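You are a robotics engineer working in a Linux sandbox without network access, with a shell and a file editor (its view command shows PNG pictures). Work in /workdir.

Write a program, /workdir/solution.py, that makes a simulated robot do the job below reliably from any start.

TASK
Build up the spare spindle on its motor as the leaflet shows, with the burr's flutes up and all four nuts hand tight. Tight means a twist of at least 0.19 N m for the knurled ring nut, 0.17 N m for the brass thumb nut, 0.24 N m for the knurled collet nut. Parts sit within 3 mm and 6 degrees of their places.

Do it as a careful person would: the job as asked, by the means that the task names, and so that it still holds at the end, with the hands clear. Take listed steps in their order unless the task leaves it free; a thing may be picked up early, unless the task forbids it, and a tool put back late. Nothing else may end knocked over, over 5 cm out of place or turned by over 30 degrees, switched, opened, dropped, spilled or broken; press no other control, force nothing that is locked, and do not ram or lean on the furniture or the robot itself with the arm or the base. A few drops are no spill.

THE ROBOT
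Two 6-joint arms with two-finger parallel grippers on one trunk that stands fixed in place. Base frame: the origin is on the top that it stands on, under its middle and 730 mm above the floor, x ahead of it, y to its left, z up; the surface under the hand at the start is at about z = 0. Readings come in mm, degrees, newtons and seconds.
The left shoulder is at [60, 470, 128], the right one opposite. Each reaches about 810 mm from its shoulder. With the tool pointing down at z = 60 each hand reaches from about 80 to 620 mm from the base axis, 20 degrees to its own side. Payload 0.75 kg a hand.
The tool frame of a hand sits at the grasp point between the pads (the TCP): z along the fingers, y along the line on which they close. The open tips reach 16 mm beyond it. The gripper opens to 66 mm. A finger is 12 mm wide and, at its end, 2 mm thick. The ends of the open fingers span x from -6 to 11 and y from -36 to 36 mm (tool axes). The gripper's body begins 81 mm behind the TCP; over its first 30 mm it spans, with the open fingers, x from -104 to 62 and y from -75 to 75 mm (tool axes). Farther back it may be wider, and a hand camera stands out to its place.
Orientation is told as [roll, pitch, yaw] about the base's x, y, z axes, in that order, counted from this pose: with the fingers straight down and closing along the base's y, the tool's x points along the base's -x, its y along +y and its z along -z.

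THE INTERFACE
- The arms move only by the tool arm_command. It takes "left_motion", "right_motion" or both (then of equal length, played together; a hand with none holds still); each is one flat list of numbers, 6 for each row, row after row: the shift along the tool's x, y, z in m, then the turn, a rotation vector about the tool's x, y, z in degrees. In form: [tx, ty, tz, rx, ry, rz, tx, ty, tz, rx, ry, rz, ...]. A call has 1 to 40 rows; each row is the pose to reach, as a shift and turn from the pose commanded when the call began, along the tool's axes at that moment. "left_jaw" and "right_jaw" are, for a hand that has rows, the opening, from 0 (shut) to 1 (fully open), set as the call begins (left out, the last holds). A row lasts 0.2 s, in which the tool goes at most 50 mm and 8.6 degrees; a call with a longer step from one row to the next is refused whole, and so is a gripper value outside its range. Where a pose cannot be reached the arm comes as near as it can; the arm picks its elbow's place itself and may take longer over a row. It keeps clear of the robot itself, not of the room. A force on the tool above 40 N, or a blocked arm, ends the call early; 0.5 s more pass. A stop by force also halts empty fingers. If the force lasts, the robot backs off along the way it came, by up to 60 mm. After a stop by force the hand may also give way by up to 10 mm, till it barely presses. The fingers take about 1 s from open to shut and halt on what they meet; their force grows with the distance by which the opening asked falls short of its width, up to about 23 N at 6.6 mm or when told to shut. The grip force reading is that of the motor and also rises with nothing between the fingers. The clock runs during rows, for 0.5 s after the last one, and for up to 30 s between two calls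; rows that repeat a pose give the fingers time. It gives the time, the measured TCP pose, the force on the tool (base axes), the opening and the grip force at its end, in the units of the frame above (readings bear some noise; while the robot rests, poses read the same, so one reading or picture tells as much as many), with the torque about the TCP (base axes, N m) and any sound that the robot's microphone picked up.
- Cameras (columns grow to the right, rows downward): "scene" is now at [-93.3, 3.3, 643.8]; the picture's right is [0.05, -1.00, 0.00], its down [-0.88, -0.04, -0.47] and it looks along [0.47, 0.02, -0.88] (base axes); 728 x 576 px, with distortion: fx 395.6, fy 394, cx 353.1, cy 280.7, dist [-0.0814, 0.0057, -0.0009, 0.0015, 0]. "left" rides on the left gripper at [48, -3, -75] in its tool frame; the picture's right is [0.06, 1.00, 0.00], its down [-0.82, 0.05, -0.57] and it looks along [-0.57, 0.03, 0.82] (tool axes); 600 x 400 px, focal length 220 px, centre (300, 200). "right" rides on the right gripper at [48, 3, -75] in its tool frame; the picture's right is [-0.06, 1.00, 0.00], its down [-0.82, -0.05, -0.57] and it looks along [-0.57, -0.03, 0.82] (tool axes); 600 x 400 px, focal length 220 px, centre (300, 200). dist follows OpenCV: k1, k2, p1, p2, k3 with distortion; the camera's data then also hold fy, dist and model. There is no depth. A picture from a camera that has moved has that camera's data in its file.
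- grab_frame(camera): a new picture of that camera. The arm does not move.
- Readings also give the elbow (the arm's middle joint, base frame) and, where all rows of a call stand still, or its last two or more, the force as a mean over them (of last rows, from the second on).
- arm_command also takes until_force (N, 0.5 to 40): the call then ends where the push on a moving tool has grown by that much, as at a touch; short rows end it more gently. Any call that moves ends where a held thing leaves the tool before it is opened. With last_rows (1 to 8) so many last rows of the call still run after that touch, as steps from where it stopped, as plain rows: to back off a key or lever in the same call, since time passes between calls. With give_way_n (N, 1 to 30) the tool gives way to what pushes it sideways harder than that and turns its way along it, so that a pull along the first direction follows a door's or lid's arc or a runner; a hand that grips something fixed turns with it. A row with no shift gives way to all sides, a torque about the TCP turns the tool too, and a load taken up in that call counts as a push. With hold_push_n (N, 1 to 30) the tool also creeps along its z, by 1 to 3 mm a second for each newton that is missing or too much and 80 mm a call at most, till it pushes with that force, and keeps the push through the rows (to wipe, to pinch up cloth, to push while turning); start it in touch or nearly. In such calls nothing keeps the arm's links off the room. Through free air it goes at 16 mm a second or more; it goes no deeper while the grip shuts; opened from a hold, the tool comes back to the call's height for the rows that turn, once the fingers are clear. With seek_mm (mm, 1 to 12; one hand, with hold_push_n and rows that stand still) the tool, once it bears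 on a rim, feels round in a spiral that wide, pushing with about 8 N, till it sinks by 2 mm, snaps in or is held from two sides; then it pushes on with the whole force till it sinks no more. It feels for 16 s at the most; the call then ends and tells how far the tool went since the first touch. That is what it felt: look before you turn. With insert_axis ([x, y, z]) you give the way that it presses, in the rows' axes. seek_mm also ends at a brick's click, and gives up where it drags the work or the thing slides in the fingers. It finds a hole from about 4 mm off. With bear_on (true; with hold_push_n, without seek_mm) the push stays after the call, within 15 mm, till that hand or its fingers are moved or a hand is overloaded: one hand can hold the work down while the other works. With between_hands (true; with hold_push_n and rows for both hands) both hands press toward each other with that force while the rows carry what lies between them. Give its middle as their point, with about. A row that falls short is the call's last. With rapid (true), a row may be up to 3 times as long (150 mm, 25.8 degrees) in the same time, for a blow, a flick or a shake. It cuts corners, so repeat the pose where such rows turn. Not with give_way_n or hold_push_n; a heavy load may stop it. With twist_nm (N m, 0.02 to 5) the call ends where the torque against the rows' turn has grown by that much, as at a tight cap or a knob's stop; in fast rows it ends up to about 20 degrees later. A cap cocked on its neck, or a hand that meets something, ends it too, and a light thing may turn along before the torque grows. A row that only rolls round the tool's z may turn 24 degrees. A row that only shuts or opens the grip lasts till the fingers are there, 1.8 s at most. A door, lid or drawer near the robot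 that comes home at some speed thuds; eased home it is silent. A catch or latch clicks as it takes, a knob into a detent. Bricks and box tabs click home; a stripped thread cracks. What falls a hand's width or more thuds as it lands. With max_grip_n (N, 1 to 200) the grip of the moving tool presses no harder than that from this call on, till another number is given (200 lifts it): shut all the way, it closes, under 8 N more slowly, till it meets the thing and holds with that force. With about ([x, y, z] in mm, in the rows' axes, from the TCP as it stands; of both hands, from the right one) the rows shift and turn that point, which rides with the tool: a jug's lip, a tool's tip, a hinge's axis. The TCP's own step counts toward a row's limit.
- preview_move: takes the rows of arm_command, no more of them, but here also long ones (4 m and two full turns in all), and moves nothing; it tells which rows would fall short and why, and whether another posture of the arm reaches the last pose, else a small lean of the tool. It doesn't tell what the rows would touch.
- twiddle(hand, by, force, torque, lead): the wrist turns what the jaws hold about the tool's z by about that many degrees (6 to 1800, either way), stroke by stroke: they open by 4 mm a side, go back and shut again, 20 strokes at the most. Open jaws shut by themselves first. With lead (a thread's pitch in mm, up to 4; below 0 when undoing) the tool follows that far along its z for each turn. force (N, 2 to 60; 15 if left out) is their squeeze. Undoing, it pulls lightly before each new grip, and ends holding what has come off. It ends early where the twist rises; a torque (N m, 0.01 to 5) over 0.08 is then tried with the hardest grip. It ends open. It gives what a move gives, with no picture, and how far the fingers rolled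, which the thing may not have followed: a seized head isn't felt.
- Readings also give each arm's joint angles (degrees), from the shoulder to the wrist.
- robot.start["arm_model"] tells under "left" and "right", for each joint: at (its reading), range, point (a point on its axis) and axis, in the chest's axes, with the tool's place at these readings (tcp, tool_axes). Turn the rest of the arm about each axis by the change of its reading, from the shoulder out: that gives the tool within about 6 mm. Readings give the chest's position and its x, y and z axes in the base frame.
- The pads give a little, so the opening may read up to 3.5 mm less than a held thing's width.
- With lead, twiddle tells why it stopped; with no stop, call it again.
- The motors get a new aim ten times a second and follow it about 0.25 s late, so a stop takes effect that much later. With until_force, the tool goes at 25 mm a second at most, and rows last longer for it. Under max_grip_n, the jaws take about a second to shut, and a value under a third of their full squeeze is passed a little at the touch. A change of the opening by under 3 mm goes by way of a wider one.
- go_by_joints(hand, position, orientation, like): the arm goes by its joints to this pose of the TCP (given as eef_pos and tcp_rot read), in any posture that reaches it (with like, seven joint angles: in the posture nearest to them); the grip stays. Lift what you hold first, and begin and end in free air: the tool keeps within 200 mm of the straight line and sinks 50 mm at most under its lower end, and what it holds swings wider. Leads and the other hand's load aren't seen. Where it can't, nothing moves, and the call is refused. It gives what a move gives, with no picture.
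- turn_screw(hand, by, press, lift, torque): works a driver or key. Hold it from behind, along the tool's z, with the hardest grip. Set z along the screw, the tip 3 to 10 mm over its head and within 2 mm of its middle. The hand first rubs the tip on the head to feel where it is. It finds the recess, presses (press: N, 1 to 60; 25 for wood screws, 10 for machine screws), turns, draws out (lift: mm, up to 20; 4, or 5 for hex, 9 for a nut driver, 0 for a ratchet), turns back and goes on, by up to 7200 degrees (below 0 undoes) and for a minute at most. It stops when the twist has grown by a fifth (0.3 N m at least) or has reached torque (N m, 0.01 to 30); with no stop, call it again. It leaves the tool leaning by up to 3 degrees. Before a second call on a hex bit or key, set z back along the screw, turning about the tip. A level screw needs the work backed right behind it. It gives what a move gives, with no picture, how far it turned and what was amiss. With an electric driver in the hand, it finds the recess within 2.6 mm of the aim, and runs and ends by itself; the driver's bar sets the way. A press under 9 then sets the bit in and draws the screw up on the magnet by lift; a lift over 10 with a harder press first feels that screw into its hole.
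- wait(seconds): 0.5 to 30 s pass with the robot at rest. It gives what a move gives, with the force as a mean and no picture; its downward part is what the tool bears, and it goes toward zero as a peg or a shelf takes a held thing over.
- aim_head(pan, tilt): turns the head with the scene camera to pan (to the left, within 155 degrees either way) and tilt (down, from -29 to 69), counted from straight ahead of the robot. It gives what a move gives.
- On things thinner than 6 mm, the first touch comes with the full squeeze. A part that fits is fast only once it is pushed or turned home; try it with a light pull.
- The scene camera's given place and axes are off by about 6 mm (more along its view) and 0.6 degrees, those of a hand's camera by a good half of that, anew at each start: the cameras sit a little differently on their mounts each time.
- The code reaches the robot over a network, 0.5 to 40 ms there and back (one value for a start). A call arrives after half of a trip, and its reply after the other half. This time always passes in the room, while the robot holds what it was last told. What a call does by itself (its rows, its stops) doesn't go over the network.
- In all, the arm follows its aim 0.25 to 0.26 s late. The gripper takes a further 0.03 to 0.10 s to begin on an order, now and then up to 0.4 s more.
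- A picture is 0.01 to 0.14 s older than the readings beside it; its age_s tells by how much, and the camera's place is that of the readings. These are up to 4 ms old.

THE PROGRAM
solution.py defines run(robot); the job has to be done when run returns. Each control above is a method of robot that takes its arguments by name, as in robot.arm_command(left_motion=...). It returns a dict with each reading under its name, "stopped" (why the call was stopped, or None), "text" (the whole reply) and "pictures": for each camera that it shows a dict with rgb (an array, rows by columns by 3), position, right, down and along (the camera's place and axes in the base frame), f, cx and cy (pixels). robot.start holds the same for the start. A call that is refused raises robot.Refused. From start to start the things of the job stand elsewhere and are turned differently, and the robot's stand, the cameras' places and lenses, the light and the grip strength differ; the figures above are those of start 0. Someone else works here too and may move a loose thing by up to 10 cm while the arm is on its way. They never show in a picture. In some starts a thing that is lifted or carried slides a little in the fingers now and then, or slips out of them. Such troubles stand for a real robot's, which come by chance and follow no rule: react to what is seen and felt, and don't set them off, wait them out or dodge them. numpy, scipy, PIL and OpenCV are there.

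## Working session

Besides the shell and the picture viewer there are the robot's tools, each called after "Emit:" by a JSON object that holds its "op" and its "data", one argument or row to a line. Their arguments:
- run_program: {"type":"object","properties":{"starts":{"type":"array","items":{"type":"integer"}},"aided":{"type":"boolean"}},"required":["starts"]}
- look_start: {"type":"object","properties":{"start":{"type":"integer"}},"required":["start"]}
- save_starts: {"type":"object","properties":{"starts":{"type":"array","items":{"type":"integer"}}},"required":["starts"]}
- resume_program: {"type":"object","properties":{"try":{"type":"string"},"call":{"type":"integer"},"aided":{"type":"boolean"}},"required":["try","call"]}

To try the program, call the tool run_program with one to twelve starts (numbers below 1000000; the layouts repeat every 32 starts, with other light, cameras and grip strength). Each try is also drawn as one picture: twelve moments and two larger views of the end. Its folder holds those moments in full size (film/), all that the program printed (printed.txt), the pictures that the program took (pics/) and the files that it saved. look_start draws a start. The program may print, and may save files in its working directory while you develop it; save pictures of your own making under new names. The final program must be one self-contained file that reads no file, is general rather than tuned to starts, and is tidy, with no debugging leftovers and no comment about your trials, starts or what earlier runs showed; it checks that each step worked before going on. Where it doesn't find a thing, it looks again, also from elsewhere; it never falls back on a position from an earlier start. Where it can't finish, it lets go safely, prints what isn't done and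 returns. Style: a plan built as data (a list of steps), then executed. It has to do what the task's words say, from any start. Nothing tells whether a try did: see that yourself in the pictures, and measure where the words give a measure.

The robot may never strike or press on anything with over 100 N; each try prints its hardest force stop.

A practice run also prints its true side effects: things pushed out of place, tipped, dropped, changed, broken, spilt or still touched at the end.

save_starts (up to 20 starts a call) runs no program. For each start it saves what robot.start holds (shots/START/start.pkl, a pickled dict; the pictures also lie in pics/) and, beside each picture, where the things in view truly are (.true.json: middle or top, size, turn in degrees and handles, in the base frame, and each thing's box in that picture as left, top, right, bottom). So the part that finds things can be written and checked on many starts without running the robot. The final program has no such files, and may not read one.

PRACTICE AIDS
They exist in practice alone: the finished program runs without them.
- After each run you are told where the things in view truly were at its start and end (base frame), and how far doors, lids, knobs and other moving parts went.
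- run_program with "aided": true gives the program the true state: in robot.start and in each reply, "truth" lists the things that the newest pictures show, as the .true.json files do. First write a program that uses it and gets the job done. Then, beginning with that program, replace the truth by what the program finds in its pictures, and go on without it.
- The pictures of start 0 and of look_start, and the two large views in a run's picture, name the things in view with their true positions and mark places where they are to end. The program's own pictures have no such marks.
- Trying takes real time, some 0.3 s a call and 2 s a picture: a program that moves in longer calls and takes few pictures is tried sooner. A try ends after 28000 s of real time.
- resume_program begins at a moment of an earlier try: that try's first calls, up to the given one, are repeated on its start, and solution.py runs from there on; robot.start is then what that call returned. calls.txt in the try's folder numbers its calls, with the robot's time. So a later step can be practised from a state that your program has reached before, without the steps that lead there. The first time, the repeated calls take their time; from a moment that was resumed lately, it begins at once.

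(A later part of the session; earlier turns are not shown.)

Emit:
{"op": "run_program", "data": {
  "starts": [20,23,28,8,16,101,107,108,113,117,120,122],
  "aided": true
}}

```text
start 20: the program ran to its end; ended at 1507 s after 918 calls; force stops 0; side effects: none; picture: runs/020_start20/film.png
truly, at the start (base frame, mm): steel dowel middle [266.0, -308.0, 27.0], turned -15.0 degrees; steel dowel middle [303.0, -83.0, 27.0], turned 26.0 degrees; end shield middle [208.0, 416.0, 18.0], turned 42.0 degrees; ball bearing middle [332.0, 392.0, 12.0], turned 167.0 degrees; ball bearing middle [577.0, 239.0, 6.0], turned -164.0 degrees; brass spacer middle [403.0, 414.0, 8.0], turned -127.0 degrees; nose housing middle [92.0, 113.0, 29.0], turned 111.0 degrees; dust ring middle [277.0, -257.0, 17.0], turned 89.0 degrees; spring collet middle [388.0, -297.0, 26.0], turned 140.0 degrees; gold trimming burr middle [385.0, -260.0, 43.0], turned -90.0 degrees; knurled ring nut middle [126.0, -244.0, 6.0], turned -135.0 degrees; brass thumb nut middle [424.0, -16.0, 20.0], turned 152.0 degrees; brass thumb nut middle [449.0, -238.0, 11.0], turned -91.0 degrees; knurled collet nut middle [288.0, -348.0, 12.0], turned -77.0 degrees; spindle motor middle [290.0, 30.0, 114.0], turned -90.0 degrees; spindle kit board middle [305.0, 30.0, 12.0], turned -90.0 degrees
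truly, at the end (base frame, mm): steel dowel middle [262.0, 2.0, 97.0], turned 34.0 degrees; end shield middle [290.0, 30.0, 105.0], turned 90.0 degrees; nose housing middle [290.0, 30.0, 142.0], turned 90.0 degrees; dust ring middle [290.0, 30.0, 185.0], turned 69.0 degrees; spring collet middle [290.0, 30.0, 215.0], turned 148.0 degrees; gold trimming burr middle [290.0, 30.0, 233.0], turned -20.0 degrees; brass thumb nut middle [290.0, 79.0, 188.0], turned -158.0 degrees; brass thumb nut middle [290.0, -19.0, 188.0], turned -146.0 degrees; knurled collet nut middle [290.0, 30.0, 220.0], turned -113.0 degrees; spindle leaflet middle [575.0, -274.0, 133.0], turned -91.0 degrees
The spindle is built up.

start 23: the program ran to its end; ended at 1631 s after 967 calls; force stops 0; side effects: none; picture: runs/020_start23/film.png
truly, at the start (base frame, mm): steel dowel middle [451.0, -83.0, 4.0], turned 90.0 degrees; steel dowel middle [185.0, 99.0, 27.0], turned -135.0 degrees; end shield middle [146.0, 236.0, 19.0], turned 61.0 degrees; ball bearing middle [207.0, 413.0, 6.0], turned -26.0 degrees; ball bearing middle [471.0, 421.0, 6.0], turned -160.0 degrees; brass spacer middle [469.0, 316.0, 8.0], turned -149.0 degrees; nose housing middle [502.0, 10.0, 29.0], turned 83.0 degrees; dust ring middle [439.0, -269.0, 15.0], turned -127.0 degrees; spring collet middle [160.0, -138.0, 8.0], turned -98.0 degrees; gold trimming burr middle [385.0, -260.0, 43.0], turned -90.0 degrees; knurled ring nut middle [256.0, -251.0, 18.0], turned 22.0 degrees; brass thumb nut middle [194.0, -188.0, 20.0], turned 39.0 degrees; brass thumb nut middle [268.0, -340.0, 8.0], turned 62.0 degrees; knurled collet nut middle [412.0, -333.0, 12.0], turned -127.0 degrees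; spindle motor middle [290.0, 30.0, 114.0], turned -90.0 degrees; spindle kit board middle [305.0, 30.0, 12.0], turned -90.0 degrees
truly, at the end (base frame, mm): steel dowel middle [318.0, 58.0, 97.0], turned -77.0 degrees; steel dowel middle [262.0, 3.0, 97.0], turned 169.0 degrees; end shield middle [290.0, 30.0, 105.0], turned 90.0 degrees; nose housing middle [290.0, 30.0, 142.0], turned 90.0 degrees; dust ring middle [290.0, 30.0, 185.0], turned -61.0 degrees; spring collet middle [290.0, 30.0, 215.0], turned 117.0 degrees; gold trimming burr middle [290.0, 30.0, 233.0], turned -20.0 degrees; brass thumb nut middle [290.0, 80.0, 188.0], turned 65.0 degrees; brass thumb nut middle [290.0, -18.0, 188.0], turned 69.0 degrees; knurled collet nut middle [290.0, 31.0, 220.0], turned -64.0 degrees; spindle leaflet middle [574.0, -270.0, 133.0], turned -90.0 degrees
The spindle is built up.

start 28: the program ran to its end; ended at 1557 s after 963 calls; force stops 0; side effects: none; picture: runs/020_start28/film.png
truly, at the start (base frame, mm): steel dowel middle [201.0, -43.0, 27.0], turned 55.0 degrees; steel dowel middle [168.0, 105.0, 15.0], turned -147.0 degrees; end shield middle [326.0, 199.0, 23.0], turned -171.0 degrees; ball bearing middle [77.0, 338.0, 6.0], turned 25.0 degrees; ball bearing middle [503.0, 212.0, 6.0], turned 53.0 degrees; brass spacer middle [303.0, 381.0, 15.0], turned 170.0 degrees; nose housing middle [84.0, 200.0, 29.0], turned 104.0 degrees; dust ring middle [170.0, -195.0, 15.0], turned -81.0 degrees; spring collet middle [449.0, -65.0, 8.0], turned 92.0 degrees; gold trimming burr middle [385.0, -260.0, 43.0], turned -90.0 degrees; knurled ring nut middle [272.0, -176.0, 18.0], turned 38.0 degrees; brass thumb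 nut middle [425.0, -267.0, 20.0], turned -66.0 degrees; brass thumb nut middle [446.0, -171.0, 8.0], turned 166.0 degrees; knurled collet nut middle [335.0, -231.0, 24.0], turned 125.0 degrees; spindle motor middle [290.0, 30.0, 114.0], turned -90.0 degrees; spindle kit board middle [305.0, 30.0, 12.0], turned -90.0 degrees
truly, at the end (base frame, mm): steel dowel middle [262.0, 2.0, 97.0], turned 1.0 degrees; end shield middle [290.0, 29.0, 105.0], turned 90.0 degrees; nose housing middle [290.0, 29.0, 142.0], turned -90.0 degrees; dust ring middle [290.0, 30.0, 185.0], turned 160.0 degrees; spring collet middle [290.0, 29.0, 215.0], turned -150.0 degrees; gold trimming burr middle [290.0, 29.0, 233.0], turned -66.0 degrees; brass thumb nut middle [290.0, -19.0, 188.0], turned -59.0 degrees; brass thumb nut middle [290.0, 79.0, 188.0], turned -99.0 degrees; knurled collet nut middle [290.0, 30.0, 222.0], turned -131.0 degrees; spindle leaflet middle [574.0, -270.0, 133.0], turned -90.0 degrees
Stopped: the knurled collet nut could not be fitted (the left arm cannot reach there).
Not done: knurled collet nut.

start 8: the program ran to its end; ended at 197 s after 70 calls; force stops 0; side effects: none; picture: runs/020_start8/film.png
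truly, at the start (base frame, mm): steel dowel middle [411.0, 91.0, 27.0], turned -40.0 degrees; steel dowel middle [190.0, 34.0, 27.0], turned -67.0 degrees; end shield middle [365.0, 195.0, 23.0], turned -90.0 degrees; ball bearing middle [88.0, 208.0, 6.0], turned 95.0 degrees; ball bearing middle [474.0, 347.0, 6.0], turned 135.0 degrees; brass spacer middle [245.0, 360.0, 20.0], turned -175.0 degrees; nose housing middle [224.0, 238.0, 50.0], turned -178.0 degrees; dust ring middle [193.0, 89.0, 17.0], turned 83.0 degrees; spring collet middle [327.0, -279.0, 26.0], turned 85.0 degrees; gold trimming burr middle [385.0, -260.0, 43.0], turned -90.0 degrees; knurled ring nut middle [460.0, 208.0, 6.0], turned 16.0 degrees; brass thumb nut middle [447.0, 53.0, 8.0], turned 146.0 degrees; brass thumb nut middle [429.0, -94.0, 20.0], turned -18.0 degrees; knurled collet nut middle [401.0, -342.0, 12.0], turned -120.0 degrees; spindle motor middle [290.0, 30.0, 114.0], turned -90.0 degrees; spindle kit board middle [305.0, 30.0, 12.0], turned -90.0 degrees
truly, at the end (base frame, mm): steel dowel middle [411.0, 91.0, 27.0], turned -40.0 degrees; steel dowel middle [190.0, 34.0, 27.0], turned -67.0 degrees; end shield middle [365.0, 195.0, 23.0], turned -90.0 degrees; ball bearing middle [88.0, 208.0, 6.0], turned 95.0 degrees; ball bearing middle [474.0, 347.0, 6.0], turned 135.0 degrees; brass spacer middle [245.0, 360.0, 20.0], turned -175.0 degrees; nose housing middle [224.0, 238.0, 50.0], turned -178.0 degrees; dust ring middle [193.0, 89.0, 17.0], turned 83.0 degrees; spring collet middle [291.0, -228.0, 20.0], turned 45.0 degrees; gold trimming burr middle [385.0, -260.0, 43.0], turned -90.0 degrees; knurled ring nut middle [460.0, 208.0, 6.0], turned 16.0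 degrees; brass thumb nut middle [447.0, 53.0, 8.0], turned 146.0 degrees; brass thumb nut middle [429.0, -94.0, 20.0], turned -18.0 degrees; knurled collet nut middle [401.0, -342.0, 12.0], turned -120.0 degrees; spindle leaflet middle [581.0, -269.0, 133.0], turned -90.0 degrees
Stopped: the right arm fell short of its way.
Not done: steel dowel, steel dowel, end shield, ball bearing, brass spacer, ball bearing, knurled ring nut, nose housing, brass thumb nut, brass thumb nut, brass thumb nut, dust ring, spring collet, gold trimming burr, knurled collet nut.

start 16: the program ran to its end; ended at 1634 s after 1057 calls; force stops 0; side effects: none; picture: runs/020_start16/film.png
truly, at the start (base frame, mm): steel dowel middle [172.0, -263.0, 15.0], turned 22.0 degrees; steel dowel middle [452.0, -232.0, 15.0], turned -16.0 degrees; end shield middle [461.0, 183.0, 20.0], turned -14.0 degrees; ball bearing middle [63.0, 291.0, 6.0], turned 29.0 degrees; ball bearing middle [557.0, 300.0, 6.0], turned -72.0 degrees; brass spacer middle [222.0, 411.0, 8.0], turned -173.0 degrees; nose housing middle [298.0, 310.0, 50.0], turned -165.0 degrees; dust ring middle [387.0, -54.0, 17.0], turned 163.0 degrees; spring collet middle [456.0, 34.0, 14.0], turned -176.0 degrees; gold trimming burr middle [385.0, -260.0, 43.0], turned -90.0 degrees; knurled ring nut middle [247.0, -205.0, 18.0], turned 122.0 degrees; brass thumb nut middle [178.0, 206.0, 20.0], turned -124.0 degrees; brass thumb nut middle [385.0, 73.0, 20.0], turned 23.0 degrees; knurled collet nut middle [461.0, -269.0, 15.0], turned 95.0 degrees; spindle motor middle [290.0, 30.0, 114.0], turned -90.0 degrees; spindle kit board middle [305.0, 30.0, 12.0], turned -90.0 degrees
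truly, at the end (base frame, mm): steel dowel middle [318.0, 58.0, 97.0], turned -71.0 degrees; end shield middle [291.0, 30.0, 105.0], turned -90.0 degrees; nose housing middle [290.0, 30.0, 142.0], turned 90.0 degrees; dust ring middle [290.0, 31.0, 185.0], turned 148.0 degrees; spring collet middle [290.0, 31.0, 215.0], turned 174.0 degrees; gold trimming burr middle [290.0, 31.0, 233.0], turned -30.0 degrees; brass thumb nut middle [290.0, 79.0, 188.0], turned -139.0 degrees; brass thumb nut middle [290.0, -19.0, 188.0], turned -71.0 degrees; knurled collet nut middle [290.0, 30.0, 220.0], turned 121.0 degrees; spindle leaflet middle [579.0, -277.0, 133.0], turned -91.0 degrees
The spindle is built up.

start 101: the program ran to its end; ended at 1452 s after 918 calls; force stops 0; side effects: none; picture: runs/020_start101/film.png
truly, at the start (base frame, mm): steel dowel middle [372.0, 105.0, 27.0], turned -91.0 degrees; steel dowel middle [403.0, 119.0, 27.0], turned -89.0 degrees; end shield middle [374.0, 221.0, 23.0], turned -14.0 degrees; ball bearing middle [61.0, 170.0, 6.0], turned -131.0 degrees; ball bearing middle [469.0, 403.0, 6.0], turned -20.0 degrees; brass spacer middle [237.0, 353.0, 20.0], turned -84.0 degrees; nose housing middle [255.0, 195.0, 50.0], turned -90.0 degrees; dust ring middle [89.0, -111.0, 5.0], turned -3.0 degrees; spring collet middle [427.0, -170.0, 26.0], turned 146.0 degrees; gold trimming burr middle [385.0, -260.0, 43.0], turned -90.0 degrees; knurled ring nut middle [224.0, -127.0, 18.0], turned 36.0 degrees; brass thumb nut middle [354.0, -158.0, 20.0], turned 172.0 degrees; brass thumb nut middle [446.0, -265.0, 11.0], turned 139.0 degrees; knurled collet nut middle [416.0, 42.0, 24.0], turned -118.0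 degrees; spindle motor middle [290.0, 30.0, 114.0], turned -90.0 degrees; spindle kit board middle [305.0, 30.0, 12.0], turned -90.0 degrees
truly, at the end (base frame, mm): steel dowel middle [262.0, 2.0, 97.0], turned 19.0 degrees; end shield middle [290.0, 30.0, 105.0], turned 90.0 degrees; nose housing middle [290.0, 29.0, 142.0], turned -90.0 degrees; dust ring middle [290.0, 29.0, 185.0], turned 26.0 degrees; spring collet middle [290.0, 29.0, 215.0], turned 161.0 degrees; gold trimming burr middle [290.0, 29.0, 233.0], turned -16.0 degrees; brass thumb nut middle [290.0, -19.0, 188.0], turned -140.0 degrees; brass thumb nut middle [290.0, 79.0, 188.0], turned 144.0 degrees; knurled collet nut middle [290.0, 30.0, 220.0], turned -151.0 degrees; spindle leaflet middle [574.0, -270.0, 133.0], turned -90.0 degrees
The spindle is built up.

start 107: the program ran to its end; ended at 1420 s after 925 calls; force stops 0; side effects: none; picture: runs/020_start107/film.png
truly, at the start (base frame, mm): steel dowel middle [202.0, 4.0, 27.0], turned 159.0 degrees; steel dowel middle [136.0, -176.0, 15.0], turned 153.0 degrees; end shield middle [447.0, 102.0, 21.0], turned 148.0 degrees; ball bearing middle [189.0, 207.0, 18.0], turned -87.0 degrees; ball bearing middle [412.0, 252.0, 18.0], turned 28.0 degrees; brass spacer middle [477.0, 320.0, 8.0], turned -105.0 degrees; nose housing middle [180.0, 366.0, 46.0], turned -105.0 degrees; dust ring middle [278.0, -133.0, 17.0], turned -47.0 degrees; spring collet middle [279.0, -226.0, 26.0], turned -139.0 degrees; gold trimming burr middle [385.0, -260.0, 43.0], turned -90.0 degrees; knurled ring nut middle [498.0, -5.0, 6.0], turned 155.0 degrees; brass thumb nut middle [214.0, -70.0, 20.0], turned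 -32.0 degrees; brass thumb nut middle [330.0, -307.0, 20.0], turned -72.0 degrees; knurled collet nut middle [182.0, -264.0, 24.0], turned 165.0 degrees; spindle motor middle [290.0, 30.0, 114.0], turned -90.0 degrees; spindle kit board middle [305.0, 30.0, 12.0], turned -90.0 degrees
truly, at the end (base frame, mm): steel dowel middle [261.0, 5.0, 97.0], turned 103.0 degrees; end shield middle [288.0, 33.0, 105.0], turned 90.0 degrees; nose housing middle [289.0, 33.0, 142.0], turned -90.0 degrees; dust ring middle [289.0, 33.0, 185.0], turned -1.0 degrees; spring collet middle [289.0, 33.0, 215.0], turned -79.0 degrees; gold trimming burr middle [289.0, 33.0, 233.0], turned -14.0 degrees; brass thumb nut middle [289.0, 82.0, 188.0], turned -11.0 degrees; brass thumb nut middle [288.0, -16.0, 188.0], turned -169.0 degrees; knurled collet nut middle [289.0, 33.0, 220.0], turned -121.0 degrees; spindle leaflet middle [553.0, -266.0, 133.0], turned -89.0 degrees
The spindle is built up.

start 108: the program ran to its end; ended at 1320 s after 877 calls; force stops 0; side effects: none; picture: runs/020_start108/film.png
truly, at the start (base frame, mm): steel dowel middle [484.0, -11.0, 15.0], turned -131.0 degrees; steel dowel middle [187.0, -25.0, 27.0], turned -128.0 degrees; end shield middle [317.0, 196.0, 23.0], turned 116.0 degrees; ball bearing middle [371.0, 440.0, 6.0], turned 166.0 degrees; ball bearing middle [156.0, 187.0, 12.0], turned -78.0 degrees; brass spacer middle [270.0, 306.0, 20.0], turned 178.0 degrees; nose housing middle [133.0, 307.0, 38.0], turned 173.0 degrees; dust ring middle [289.0, -383.0, 5.0], turned -11.0 degrees; spring collet middle [346.0, -178.0, 26.0], turned 95.0 degrees; gold trimming burr middle [385.0, -260.0, 43.0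], turned -90.0 degrees; knurled ring nut middle [170.0, -174.0, 15.0], turned -96.0 degrees; brass thumb nut middle [390.0, -320.0, 11.0], turned -36.0 degrees; brass thumb nut middle [218.0, -294.0, 20.0], turned 105.0 degrees; knurled collet nut middle [419.0, -62.0, 24.0], turned 107.0 degrees; spindle motor middle [290.0, 30.0, 114.0], turned -90.0 degrees; spindle kit board middle [305.0, 30.0, 12.0], turned -90.0 degrees
truly, at the end (base frame, mm): steel dowel middle [262.0, 4.0, 97.0], turned 174.0 degrees; end shield middle [290.0, 32.0, 105.0], turned 90.0 degrees; nose housing middle [290.0, 31.0, 142.0], turned -90.0 degrees; dust ring middle [290.0, 32.0, 185.0], turned -15.0 degrees; spring collet middle [290.0, 32.0, 215.0], turned 90.0 degrees; gold trimming burr middle [291.0, 32.0, 233.0], turned -19.0 degrees; brass thumb nut middle [290.0, -17.0, 188.0], turned -113.0 degrees; brass thumb nut middle [290.0, 81.0, 188.0], turned 163.0 degrees; knurled collet nut middle [290.0, 32.0, 220.0], turned 107.0 degrees; spindle leaflet middle [552.0, -249.0, 133.0], turned -90.0 degrees
The spindle is built up.

start 113: the program ran to its end; ended at 1222 s after 831 calls; force stops 0; side effects: none; picture: runs/020_start113/film.png
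truly, at the start (base frame, mm): steel dowel middle [335.0, -149.0, 27.0], turned -109.0 degrees; steel dowel middle [390.0, -331.0, 15.0], turned -157.0 degrees; end shield middle [429.0, 400.0, 19.0], turned -168.0 degrees; ball bearing middle [161.0, 268.0, 13.0], turned -17.0 degrees; ball bearing middle [250.0, 462.0, 6.0], turned -2.0 degrees; brass spacer middle [185.0, 345.0, 20.0], turned -90.0 degrees; nose housing middle [255.0, 195.0, 50.0], turned -90.0 degrees; dust ring middle [439.0, 63.0, 15.0], turned 153.0 degrees; spring collet middle [412.0, -75.0, 26.0], turned 93.0 degrees; gold trimming burr middle [385.0, -260.0, 43.0], turned -90.0 degrees; knurled ring nut middle [232.0, -299.0, 18.0], turned 100.0 degrees; brass thumb nut middle [446.0, -249.0, 8.0], turned 110.0 degrees; brass thumb nut middle [308.0, -320.0, 10.0], turned -143.0 degrees; knurled collet nut middle [307.0, -87.0, 24.0], turned 38.0 degrees; spindle motor middle [290.0, 30.0, 114.0], turned -90.0 degrees; spindle kit board middle [305.0, 30.0, 12.0], turned -90.0 degrees
truly, at the end (base frame, mm): steel dowel middle [318.0, 58.0, 97.0], turned 141.0 degrees; steel dowel middle [262.0, 2.0, 97.0], turned 165.0 degrees; end shield middle [290.0, 30.0, 105.0], turned 90.0 degrees; nose housing middle [290.0, 31.0, 142.0], turned -90.0 degrees; dust ring middle [290.0, 30.0, 185.0], turned 93.0 degrees; spring collet middle [290.0, 31.0, 215.0], turned 103.0 degrees; gold trimming burr middle [290.0, 31.0, 233.0], turned -20.0 degrees; brass thumb nut middle [290.0, 79.0, 188.0], turned -144.0 degrees; brass thumb nut middle [290.0, -19.0, 188.0], turned -72.0 degrees; knurled collet nut middle [290.0, 30.0, 220.0], turned 82.0 degrees; spindle leaflet middle [583.0,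 -242.0, 133.0], turned -90.0 degrees
The spindle is built up.

start 117: the program ran to its end; ended at 1343 s after 900 calls; force stops 0; side effects: none; picture: runs/020_start117/film.png
truly, at the start (base frame, mm): steel dowel middle [483.0, 53.0, 15.0], turned 107.0 degrees; steel dowel middle [387.0, -337.0, 15.0], turned -163.0 degrees; end shield middle [265.0, 222.0, 23.0], turned -134.0 degrees; ball bearing middle [452.0, 300.0, 13.0], turned -113.0 degrees; ball bearing middle [67.0, 163.0, 6.0], turned -76.0 degrees; brass spacer middle [478.0, 142.0, 8.0], turned -8.0 degrees; nose housing middle [299.0, 419.0, 38.0], turned -178.0 degrees; dust ring middle [322.0, -119.0, 17.0], turned 51.0 degrees; spring collet middle [244.0, -113.0, 26.0], turned 72.0 degrees; gold trimming burr middle [385.0, -260.0, 43.0], turned -90.0 degrees; knurled ring nut middle [249.0, -245.0, 18.0], turned 97.0 degrees; brass thumb nut middle [451.0, 50.0, 11.0], turned -96.0 degrees; brass thumb nut middle [159.0, -254.0, 8.0], turned -161.0 degrees; knurled collet nut middle [434.0, -240.0, 24.0], turned 85.0 degrees; spindle motor middle [290.0, 30.0, 114.0], turned -90.0 degrees; spindle kit board middle [305.0, 30.0, 12.0], turned -90.0 degrees
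truly, at the end (base frame, mm): steel dowel middle [318.0, 58.0, 97.0], turned -10.0 degrees; steel dowel middle [262.0, 2.0, 97.0], turned -124.0 degrees; end shield middle [290.0, 31.0, 105.0], turned -89.0 degrees; nose housing middle [289.0, 31.0, 142.0], turned 90.0 degrees; dust ring middle [290.0, 31.0, 185.0], turned 80.0 degrees; spring collet middle [290.0, 30.0, 215.0], turned 68.0 degrees; gold trimming burr middle [290.0, 30.0, 233.0], turned -30.0 degrees; brass thumb nut middle [290.0, 79.0, 188.0], turned -134.0 degrees; brass thumb nut middle [290.0, -19.0, 188.0], turned 176.0 degrees; knurled collet nut middle [290.0, 30.0, 220.0], turned -113.0 degrees; spindle leaflet middle [573.0, -276.0, 133.0], turned -90.0 degrees
The spindle is built up.

start 120: the program ran to its end; ended at 1714 s after 1003 calls; force stops 0; side effects: none; picture: runs/020_start120/film.png
truly, at the start (base frame, mm): steel dowel middle [363.0, -327.0, 4.0], turned 0.0 degrees; steel dowel middle [251.0, -217.0, 27.0], turned -167.0 degrees; end shield middle [461.0, 346.0, 19.0], turned -96.0 degrees; ball bearing middle [324.0, 378.0, 15.0], turned -96.0 degrees; ball bearing middle [215.0, 342.0, 18.0], turned -129.0 degrees; brass spacer middle [152.0, 276.0, 8.0], turned 102.0 degrees; nose housing middle [337.0, 258.0, 50.0], turned -118.0 degrees; dust ring middle [249.0, -114.0, 17.0], turned 5.0 degrees; spring collet middle [333.0, -94.0, 26.0], turned -23.0 degrees; gold trimming burr middle [385.0, -260.0, 43.0], turned -90.0 degrees; knurled ring nut middle [409.0, -315.0, 15.0], turned 158.0 degrees; brass thumb nut middle [127.0, 206.0, 8.0], turned 49.0 degrees; brass thumb nut middle [388.0, 43.0, 20.0], turned -53.0 degrees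; knurled collet nut middle [240.0, -327.0, 12.0], turned 112.0 degrees; spindle motor middle [290.0, 30.0, 114.0], turned -90.0 degrees; spindle kit board middle [305.0, 30.0, 12.0], turned -90.0 degrees
truly, at the end (base frame, mm): steel dowel middle [262.0, 3.0, 97.0], turned 120.0 degrees; end shield middle [289.0, 31.0, 105.0], turned 90.0 degrees; nose housing middle [290.0, 31.0, 142.0], turned 90.0 degrees; dust ring middle [290.0, 31.0, 185.0], turned 20.0 degrees; spring collet middle [290.0, 31.0, 215.0], turned -11.0 degrees; gold trimming burr middle [289.0, 31.0, 233.0], turned -19.0 degrees; brass thumb nut middle [290.0, 80.0, 188.0], turned 37.0 degrees; brass thumb nut middle [290.0, -18.0, 188.0], turned -177.0 degrees; knurled collet nut middle [290.0, 31.0, 220.0], turned 65.0 degrees; spindle leaflet middle [550.0, -264.0, 133.0], turned -91.0 degrees
The spindle is built up.

start 122: the program did not end by itself; ended at 580 s after 238 calls; force stops 0; side effects: none; picture: runs/020_start122/film.png
truly, at the start (base frame, mm): steel dowel middle [194.0, -94.0, 27.0], turned 170.0 degrees; steel dowel middle [451.0, -99.0, 4.0], turned -89.0 degrees; end shield middle [398.0, 216.0, 23.0], turned -5.0 degrees; ball bearing middle [56.0, 328.0, 6.0], turned -90.0 degrees; ball bearing middle [228.0, 237.0, 18.0], turned 63.0 degrees; brass spacer middle [250.0, 409.0, 8.0], turned -32.0 degrees; nose housing middle [465.0, 338.0, 38.0], turned -148.0 degrees; dust ring middle [279.0, -370.0, 5.0], turned 177.0 degrees; spring collet middle [427.0, -36.0, 26.0], turned -156.0 degrees; gold trimming burr middle [385.0, -260.0, 43.0], turned -90.0 degrees; knurled ring nut middle [308.0, -159.0, 18.0], turned 63.0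 degrees; brass thumb nut middle [464.0, 21.0, 8.0], turned -28.0 degrees; brass thumb nut middle [197.0, -198.0, 20.0], turned 167.0 degrees; knurled collet nut middle [274.0, -270.0, 24.0], turned -57.0 degrees; spindle motor middle [290.0, 30.0, 114.0], turned -90.0 degrees; spindle kit board middle [305.0, 30.0, 12.0], turned -90.0 degrees
truly, at the end (base frame, mm): steel dowel middle [318.0, 58.0, 97.0], turned 84.0 degrees; steel dowel middle [291.0, -228.0, 16.0], turned 133.0 degrees; end shield middle [398.0, 216.0, 23.0], turned -5.0 degrees; ball bearing middle [56.0, 328.0, 6.0], turned -90.0 degrees; ball bearing middle [228.0, 237.0, 18.0], turned 63.0 degrees; brass spacer middle [250.0, 409.0, 8.0], turned -32.0 degrees; nose housing middle [465.0, 338.0, 38.0], turned -148.0 degrees; dust ring middle [279.0, -370.0, 5.0], turned 177.0 degrees; spring collet middle [427.0, -36.0, 26.0], turned -156.0 degrees; brass thumb nut middle [464.0, 21.0, 8.0], turned -28.0 degrees; brass thumb nut middle [197.0, -198.0, 20.0], turned 167.0 degrees; knurled collet nut middle [274.0, -270.0, 24.0], turned -57.0 degrees; spindle motor middle [290.0, 30.0, 114.0], turned -90.0 degrees; spindle kit board middle [305.0, 30.0, 12.0], turned -90.0 degrees; spindle leaflet middle [565.0, -234.0, 133.0], turned -90.0 degrees
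```

```bash
cd /workdir; ls runs | tail -15; wc -l dev/*.py | tail -40
```

```text
019_start27
019_start3
019_start64
020_start101
020_start107
020_start108
020_start113
020_start117
020_start120
020_start122
020_start16
020_start20
020_start23
020_start28
020_start8
   101 dev/a_geom.py
   222 dev/b_shape.py
    17 dev/build.py
   181 dev/c_view.py
   385 dev/d_arm.py
    10 dev/data.py
    90 dev/devtools.py
   112 dev/e_parts.py
    14 dev/edit.py
    70 dev/exp_seq.py
   146 dev/f_plan.py
    20 dev/findtest.py
    15 dev/fittest.py
   225 dev/g_find.py
   225 dev/h_grip.py
   240 dev/i_bench.py
   411 dev/j_work.py
    44 dev/k_main.py
    77 dev/kin0.py
    28 dev/mreplay.py
    48 dev/plantest.py
    17 dev/replay.py
    22 dev/resid.py
    51 dev/shapefit.py
     8 dev/truth.py
    21 dev/why.py
  2800 total
```

```bash
cd /workdir; ls runs/020_start122; tail -30 runs/020_start122/log.txt | cut -c1-220; echo; tail -5 runs/020_start122/printed.txt | cut -c1-300; tail -5 runs/020_start122/calls.txt | cut -c1-300
```

```text
calls.jsonl
calls.txt
film
film.png
log.txt
looks.pkl
pics
printed.txt
solution.py
views.pkl
[  490]   inspect steel dowel [ -79.51 -303.77   15.5 ] 90 True 0.01 -12 TRUE [   1. -258.   16.] tilt 90 yaw 133.0
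[  578]   found [(' bearing', [-62.0, 207.0, 18.0], 0, 0.88), (' bearing', [-235.0, 299.0, 6.0], 0, 0.81), ('ring nut', [18.0, -189.0, 18.0], 0, 0.62), ('ust ring', [-11.0, -401.0, 5.0], 0, 0.8), ('ing burr', [95.0, -290
[  593]   inspect steel dowel [   0.24 -258.47   15.5 ] 90 True 0.71 19 TRUE [   1. -258.   16.] tilt 90 yaw 133.0
[  601]   inspect steel dowel [   0.24 -258.38   15.48] 90 True 0.53 20 TRUE [   1. -258.   16.] tilt 90 yaw 133.0
[  609]   inspect steel dowel [   0.06 -258.46   20.53] 72 False 0.51 22 TRUE [   1. -258.   16.] tilt 90 yaw 133.0
[  611]   grip steel dowel right 9.2 lean 70 [24.55 -0.   24.41] to [-28 -28] 1 [45. 35. 85.  1. 99.  4.] [ 88.  24. 106. -88.  62. 130.]
[  620]   close 0.9 [ 0.32 -0.59 -1.74  0.57  0.82 -0.01] 0.36 TRUE [   1. -258.   16.] tilt 90 yaw 133.0
[  620]   TROUBLE the steel dowel is not where it was (307.5, 126)
[  628]   sits 0.14 0.17 [-28.47 -27.61  92.7 ] 0.9
[  628]        TRUE [28. 28. 97.] tilt 0 yaw 84.0 (312.2, 128)
[  721]   found [(' bearing', [-62.0, 207.0, 18.0], 0, 0.87), (' bearing', [-235.0, 299.0, 6.0], 0, 0.83), ('ring nut', [18.0, -189.0, 17.0], 0, 0.61), ('ust ring', [-11.0, -401.0, 5.0], 0, 0.8), ('ing burr', [96.0, -290
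[  741]   inspect steel dowel [   1.88 -259.72   15.49] 90 True 0.64 16 TRUE [   1. -258.   16.] tilt 90 yaw 133.0
[  748]   inspect steel dowel [  -0.08 -258.2    15.56] 90 True 0.49 14 TRUE [   1. -258.   16.] tilt 90 yaw 133.0
[  756]   inspect steel dowel [   1.07 -257.14   16.33] 68 False 0.5 18 TRUE [   1. -258.   16.] tilt 90 yaw 133.0
[  756]   TROUBLE the steel dowel is not where it was (388.7, 158)
[  764]   sits 0.12 0.12 [-28.   -28.01  81.97] 0.0
[  764]        TRUE [28. 28. 97.] tilt 0 yaw 84.0 (394.0, 160)
[  866]   found [(' bearing', [-62.0, 207.0, 18.0], 0, 0.88), (' bearing', [-235.0, 299.0, 6.0], 0, 0.83), ('ring nut', [18.0, -189.0, 18.0], 0, 0.58), ('ust ring', [-11.0, -401.0, 5.0], 0, 0.81), ('ing burr', [95.0, -29
[  884]   inspect steel dowel [   0.55 -258.4    15.5 ] 90 True 0.65 16 TRUE [   1. -258.   16.] tilt 90 yaw 133.0
[  890]   inspect steel dowel [  -6.7  -265.52   26.8 ] 0 True 0.47 16 TRUE [   1. -258.   16.] tilt 90 yaw 133.0
[  900]   inspect steel dowel [   0.48 -258.28   15.55] 90 True 0.44 17 TRUE [   1. -258.   16.] tilt 90 yaw 133.0
[  949]   found [] unclear [('el dowel', [1.0, -258.0, 16.0], 15)]
[  958]   inspect steel dowel [   0.46 -258.49   15.5 ] 90 True 0.63 15 TRUE [   1. -258.   16.] tilt 90 yaw 133.0
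[  963]   inspect steel dowel [   0.36 -258.39   15.47] 90 True 0.47 14 TRUE [   1. -258.   16.] tilt 90 yaw 133.0
[  968]   inspect steel dowel [   0.39 -258.39   15.4 ] 90 True 0.4 10 TRUE [   1. -258.   16.] tilt 90 yaw 133.0
[ 1010]   found [('el dowel', [0.0, -258.0, 15.0], 90, 0.46)] unclear []
[ 1020]   inspect steel dowel [   0.16 -258.46   15.51] 90 True 0.67 17 TRUE [   1. -258.   16.] tilt 90 yaw 133.0
[ 1026]   inspect steel dowel [   0.18 -258.36   15.46] 90 True 0.5 17 TRUE [   1. -258.   16.] tilt 90 yaw 133.0
[ 1035]   inspect steel dowel [   0.26 -258.2    15.44] 90 True 0.47 19 TRUE [   1. -258.   16.] tilt 90 yaw 133.0
[ 1035]   TROUBLE the steel dowel is not where it was (574.1, 236)

234 567.3 s grab_frame
235 574.1 s arm_command
236 574.1 s grab_frame
237 579.5 s arm_command
238 579.5 s grab_frame
```

```bash
cd /workdir; cat dev/devtools.py; cat /tmp/L; cat runs/020_start122/printed.txt | tail -20 | cut -c1-300; head -20 runs/020_start122/log.txt | cut -c1-260
```

```text
import sys,pickle,time,json
from k_main import *
import a_geom,j_work,i_bench
np.set_printoptions(suppress=True,linewidth=200,precision=2)
LOG=open('log.txt','a');T0=time.time()
def log(*a): print(f'[{time.time()-T0:5.0f}]',*a,file=LOG,flush=True)
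N=[0]
def keep(view,tag,**k):
    N[0]+=1;d=dict(rgb=cv2.imencode('.png',view.rgb)[1],open=cv2.imencode('.png',view.open)[1],f=view.f,centre=view.centre,camera=view.camera,q=getattr(view,'q',None),tag=tag,**k)
    with open('views.pkl','ab') as f: pickle.dump(d,f)
def keep_look(b,arm,view,covers):
    K={id(k.shape):k.name for k in KINDS};M=[t for t in getattr(b.robot,'last',[]) if t['name']=='spindle motor']
    d=dict(rgb=cv2.imencode('.png',view.rgb)[1],open=cv2.imencode('.png',view.open)[1],f=view.f,centre=view.centre,camera=view.camera,q=view.q,tag='look',hand=arm.hand,root=arm.root,lens=arm.lens,n=b.robot.n,
           covers=[(K[id(c.shape)],c.T.copy(),getattr(c,'fitted',None)) for c in covers],motor=b.motor.T.copy(),truth=M and (np.array(M[0]['centre'])-b.m,M[0]['yaw'],M[0]['tilt']),load=arm.load and arm.load.kind.name)
    with open('looks.pkl','ab') as f: pickle.dump(d,f)
def load(run,name='views'):
    out=[]
    with open(f'/workdir/runs/{run}/{name}.pkl','rb') as f:
        while True:
            try:d=pickle.load(f)
            except EOFError:break
            v=View(dict(rgb=cv2.imdecode(d['rgb'],1),f=d['f'],cx=d['centre'][0]+.5,cy=d['centre'][1]+.5),d['camera']);v.open=cv2.imdecode(d['open'],0);v.d=d;v.tag=d['tag'];v.q=d['q'];out.append(v)
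    return out
def draw(view,bodies,at=None,half=60,k=3,rot=True,spacing=2.):
    im=cv2.resize(view.rgb,None,fx=k,fy=k,interpolation=cv2.INTER_CUBIC)
    for b in bodies:
        for u in view.project(carry(b.T,view.trace(b,(),spacing)[0])): cv2.circle(im,tuple(np.clip((u+.5)*k-.5,-9,9999).round().astype(int).tolist()),0 if k<4 else 1,(255,0,0) if k<4 else (0,255,255),-1)
    if at is not None:
        u=np.clip(view.project(np.array(at,float)),half,view.size-half).astype(int);im=im[(u[1]-half)*k:(u[1]+half)*k,(u[0]-half)*k:(u[0]+half)*k]
    return np.ascontiguousarray(im[::-1,::-1] if rot else im)
sys.path.insert(0,'/workdir');from mont import mont
class Rec:
    """Logs every call of the robot to calls.jsonl and keeps the newest truth."""
    def __init__(s,robot):
        s.robot=robot;s.start=robot.start;s.Refused=robot.Refused;s.f=open('calls.jsonl','a');s.truth={};s.n=0;s.take(robot.start)
    def take(s,r):
        T=r.get('truth') or []
        for t in T:
            for k in [k for k,u in s.truth.items() if u['name']==t['name'] and (norm(np.subtract(u['centre'],t['centre']))<4 or not any(w in t['name'] for w in('dowel','bearing','thumb')))]: del s.truth[k]
        for t in T: s.truth[t['name'],tuple(t['centre'])]=t
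        if T: s.last=T
    def __getattr__(s,name):
        def call(**k):
            r=getattr(s.robot,name)(**k);s.n+=1;s.take(r)
            extra=[l for l in r.get('text','').split('\n') if not l.startswith(('left_','right_','left joints','right joints','time:','chest','head pan')) and 'stops so far' not in l]
            if name=='preview_move': return r
            d={a:b for a,b in r.items() if a not in('text','pictures','truth')};d.update(call=name,n=s.n,args={a:(b if not a.endswith('motion') else np.round(b,5).tolist()) for a,b in k.items()},extra=extra)
            s.f.write(json.dumps(d,default=lambda x:np.asarray(x).tolist())+'\n');s.f.flush()
            if name not in('grab_frame','aim_head') and (r.get('stopped') or extra): 'as much as was asked' in str(r.get('stopped')) and name=='arm_command' or log('  #',s.n,name,(' | '.join(extra) or r['stopped'])[:400])
            return r
        return call

import builtins
builtins.keep_look=keep_look;builtins.log=log;builtins.keep=keep
class P(pickle.Pickler):
    def persistent_id(s,o):
        if isinstance(o,Kind):return('k',o.name)
        if isinstance(o,Rec):return('r',0)
        if isinstance(o,View):return('v',0)
        if o is RIG:return('g',0)
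        if isinstance(o,Shape):
            for k in KINDS:
                if o is k.shape:return('s',k.name)
def save(o,name):
    with open(name,'wb') as f:P(f).dump(o)
def restore(name,robot):
    K={k.name:k for k in KINDS}
    class U(pickle.Unpickler):
        def persistent_load(s,i):return {'k':lambda:K[i[1]],'s':lambda:K[i[1]].shape,'r':lambda:robot,'g':lambda:RIG,'v':lambda:None}[i[0]]()
    return U(open(name,'rb')).load()
def true(b,kind,near):
    L=[t for t in b.robot.last if t['name']==kind.name]
    if not L:return 'unseen'
    t=min(L,key=lambda t:norm(t['centre']-b.m-near));return f"TRUE {np.array(t['centre'])-b.m} tilt {t['tilt']} yaw {t['yaw']}"
builtins.true=true
def seed(b):
    b.m=np.array([t for t in b.robot.truth.values() if t['name']=='spindle motor'][0]['centre'])*(1,1,0)
    pickle.dump((b.robot.truth,b.m,b.stand),open('truth.pkl','wb'))
    for t in b.robot.truth.values():
        for k in KINDS:
            if k.name==t['name']:
                p=np.array(t['centre'])-b.m;vs=sorted([v for v in b.views if v.shows(p[None]+(0,0,10),[b.rig])[0]],key=lambda v:norm(v.eye-p))[:3]
                part=locate(k,vs,p[:2],3,[b.rig]) if vs else Part(k,rested(k.shape,np.eye(3),p[:2]))
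                if t['tilt']<3 and part.tilt>170: part.T=part.T@shift(z=k.shape.high[2])@FLIP
                b.parts.append(part)

def begin(robot,run,call):
    robot=Rec(robot);robot.n=call;b=restore(f'/workdir/runs/{run}/state{call}.pkl',robot);robot.last=getattr(b,'last',[]);return robot,b
def mark(b):
    b.last=b.robot.last;save(b,f'state{b.robot.n}.pkl');log('== state',b.robot.n,'t',b.arms['left'].reply['time'],b.arms['right'].reply['time'])
#!/bin/bash
# L run start [from-pattern] [to-pattern] : filtered log
f=/workdir/runs/$1_start$2/log.txt
grep -v "preview_move\|arm_command stops so far: ., the hardest at .. N$\|go_by_joints stops" $f | cut -c9- | sed 's/; the commanded pose is now the measured one//; s/  */ /g; s/np.float64//g' | awk -v a="$3" -v b="$4" 'a==""||$0~a{on=1} on&&b!=""&&$0~b&&seen{exit} on{print;seen=1}'
[  168]   found [(' bearing', [-62.0, 207.0, 18.0], 0, 0.88), (' bearing', [-235.0, 299.0, 6.0], 0, 0.82), ('ring nut', [18.0, -189.0, 18.0], 0, 0.6), ('ust ring', [-11.0, -401.0, 5.0], 0, 0.81), ('ing burr', [96.0, -290.0, 41.0], 1, 0.78), ('humb nut', [-93.0
[  168] == steel dowel (49.0, 27)
[  186]   inspect steel dowel [ -96.03 -124.5    26.93] 0 True 0.87 29 TRUE [ -96. -124.   27.] tilt 0 yaw 170.0
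[  203]   grip steel dowel left 2.2 lean 20 [10.21  0.   32.75] to [28 28] 1 [-78.  37.  73.   2.  49.   1.] [-51.  31.  68. -18.  86. 115.]
[  218]   close 0.84 [ 0.31  1.13 -0.03 -0.01  0.09  0.01] 0.8 TRUE [ -96. -124.   27.] tilt 0 yaw 170.0
[  222]   at [-0.5   0.77  0.66 -0.01  0.04 -0.12] [2.4, -7.6, -1.1]
[  224]   shut 6.7 [ 0.15  1.12  1.18 -0.08 -0.06 -0.31]
[  250]    fits ([-0.2, 0.0, -0.1, -0.1, -1.7, 0.1], 0.71) ([-0.5, -0.0, -0.7, -0.2, 0.1, 0.1], 0.62) 0.89
[  250]    held foot [ 28.08  27.04 115.21] mid [ 28.43  27.29 130.1 ] 1.6 TRUE [ 28.  27. 130.] tilt 1 yaw 84.0
[  253]    down 4.7 [-0.44  0.44] 101.7 [2.4, -2.7, 1.7] 0.3
[  254]    down 3.6 [-0.47  0.57] 98.1 [2.1, -2.5, 1.2] 0.2
[  255]    down 3.1 [-0.88  0.8 ] 95.0 [1.9, -3.5, 1.5] 0.2
[  256]    down 0.7 [ 0.12 -0.05] 94.3 [1.8, -1.2, 2.2] 0.4
[  257]    down 1.4 [-0.28  0.13] 92.9 [2.2, -2.4, 2.8] 0.4
[  258]    down 0.4 [-0.53  0.01] 92.5 [-2.1, 2.2, 1.4] 0.4
[  260]    down 2.6 [-0.83  0.09] 89.9 [1.0, -0.4, 2.3] 0.4
[  262]    down 1.5 [-0.47  0.09] 88.4 [0.2, -0.1, 2.0] 0.4
[  263]    down 2.3 [-0.88  0.33] 86.1 [2.0, -1.0, 1.6] 0.3
[  265]    down 1.8 [-0.76  0.36] 84.3 [0.6, -0.9, 3.0] 0.4
[  267]    down 1.9 [-0.66  0.15] 82.4 [0.6, -0.6, 6.1] 0.4
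```

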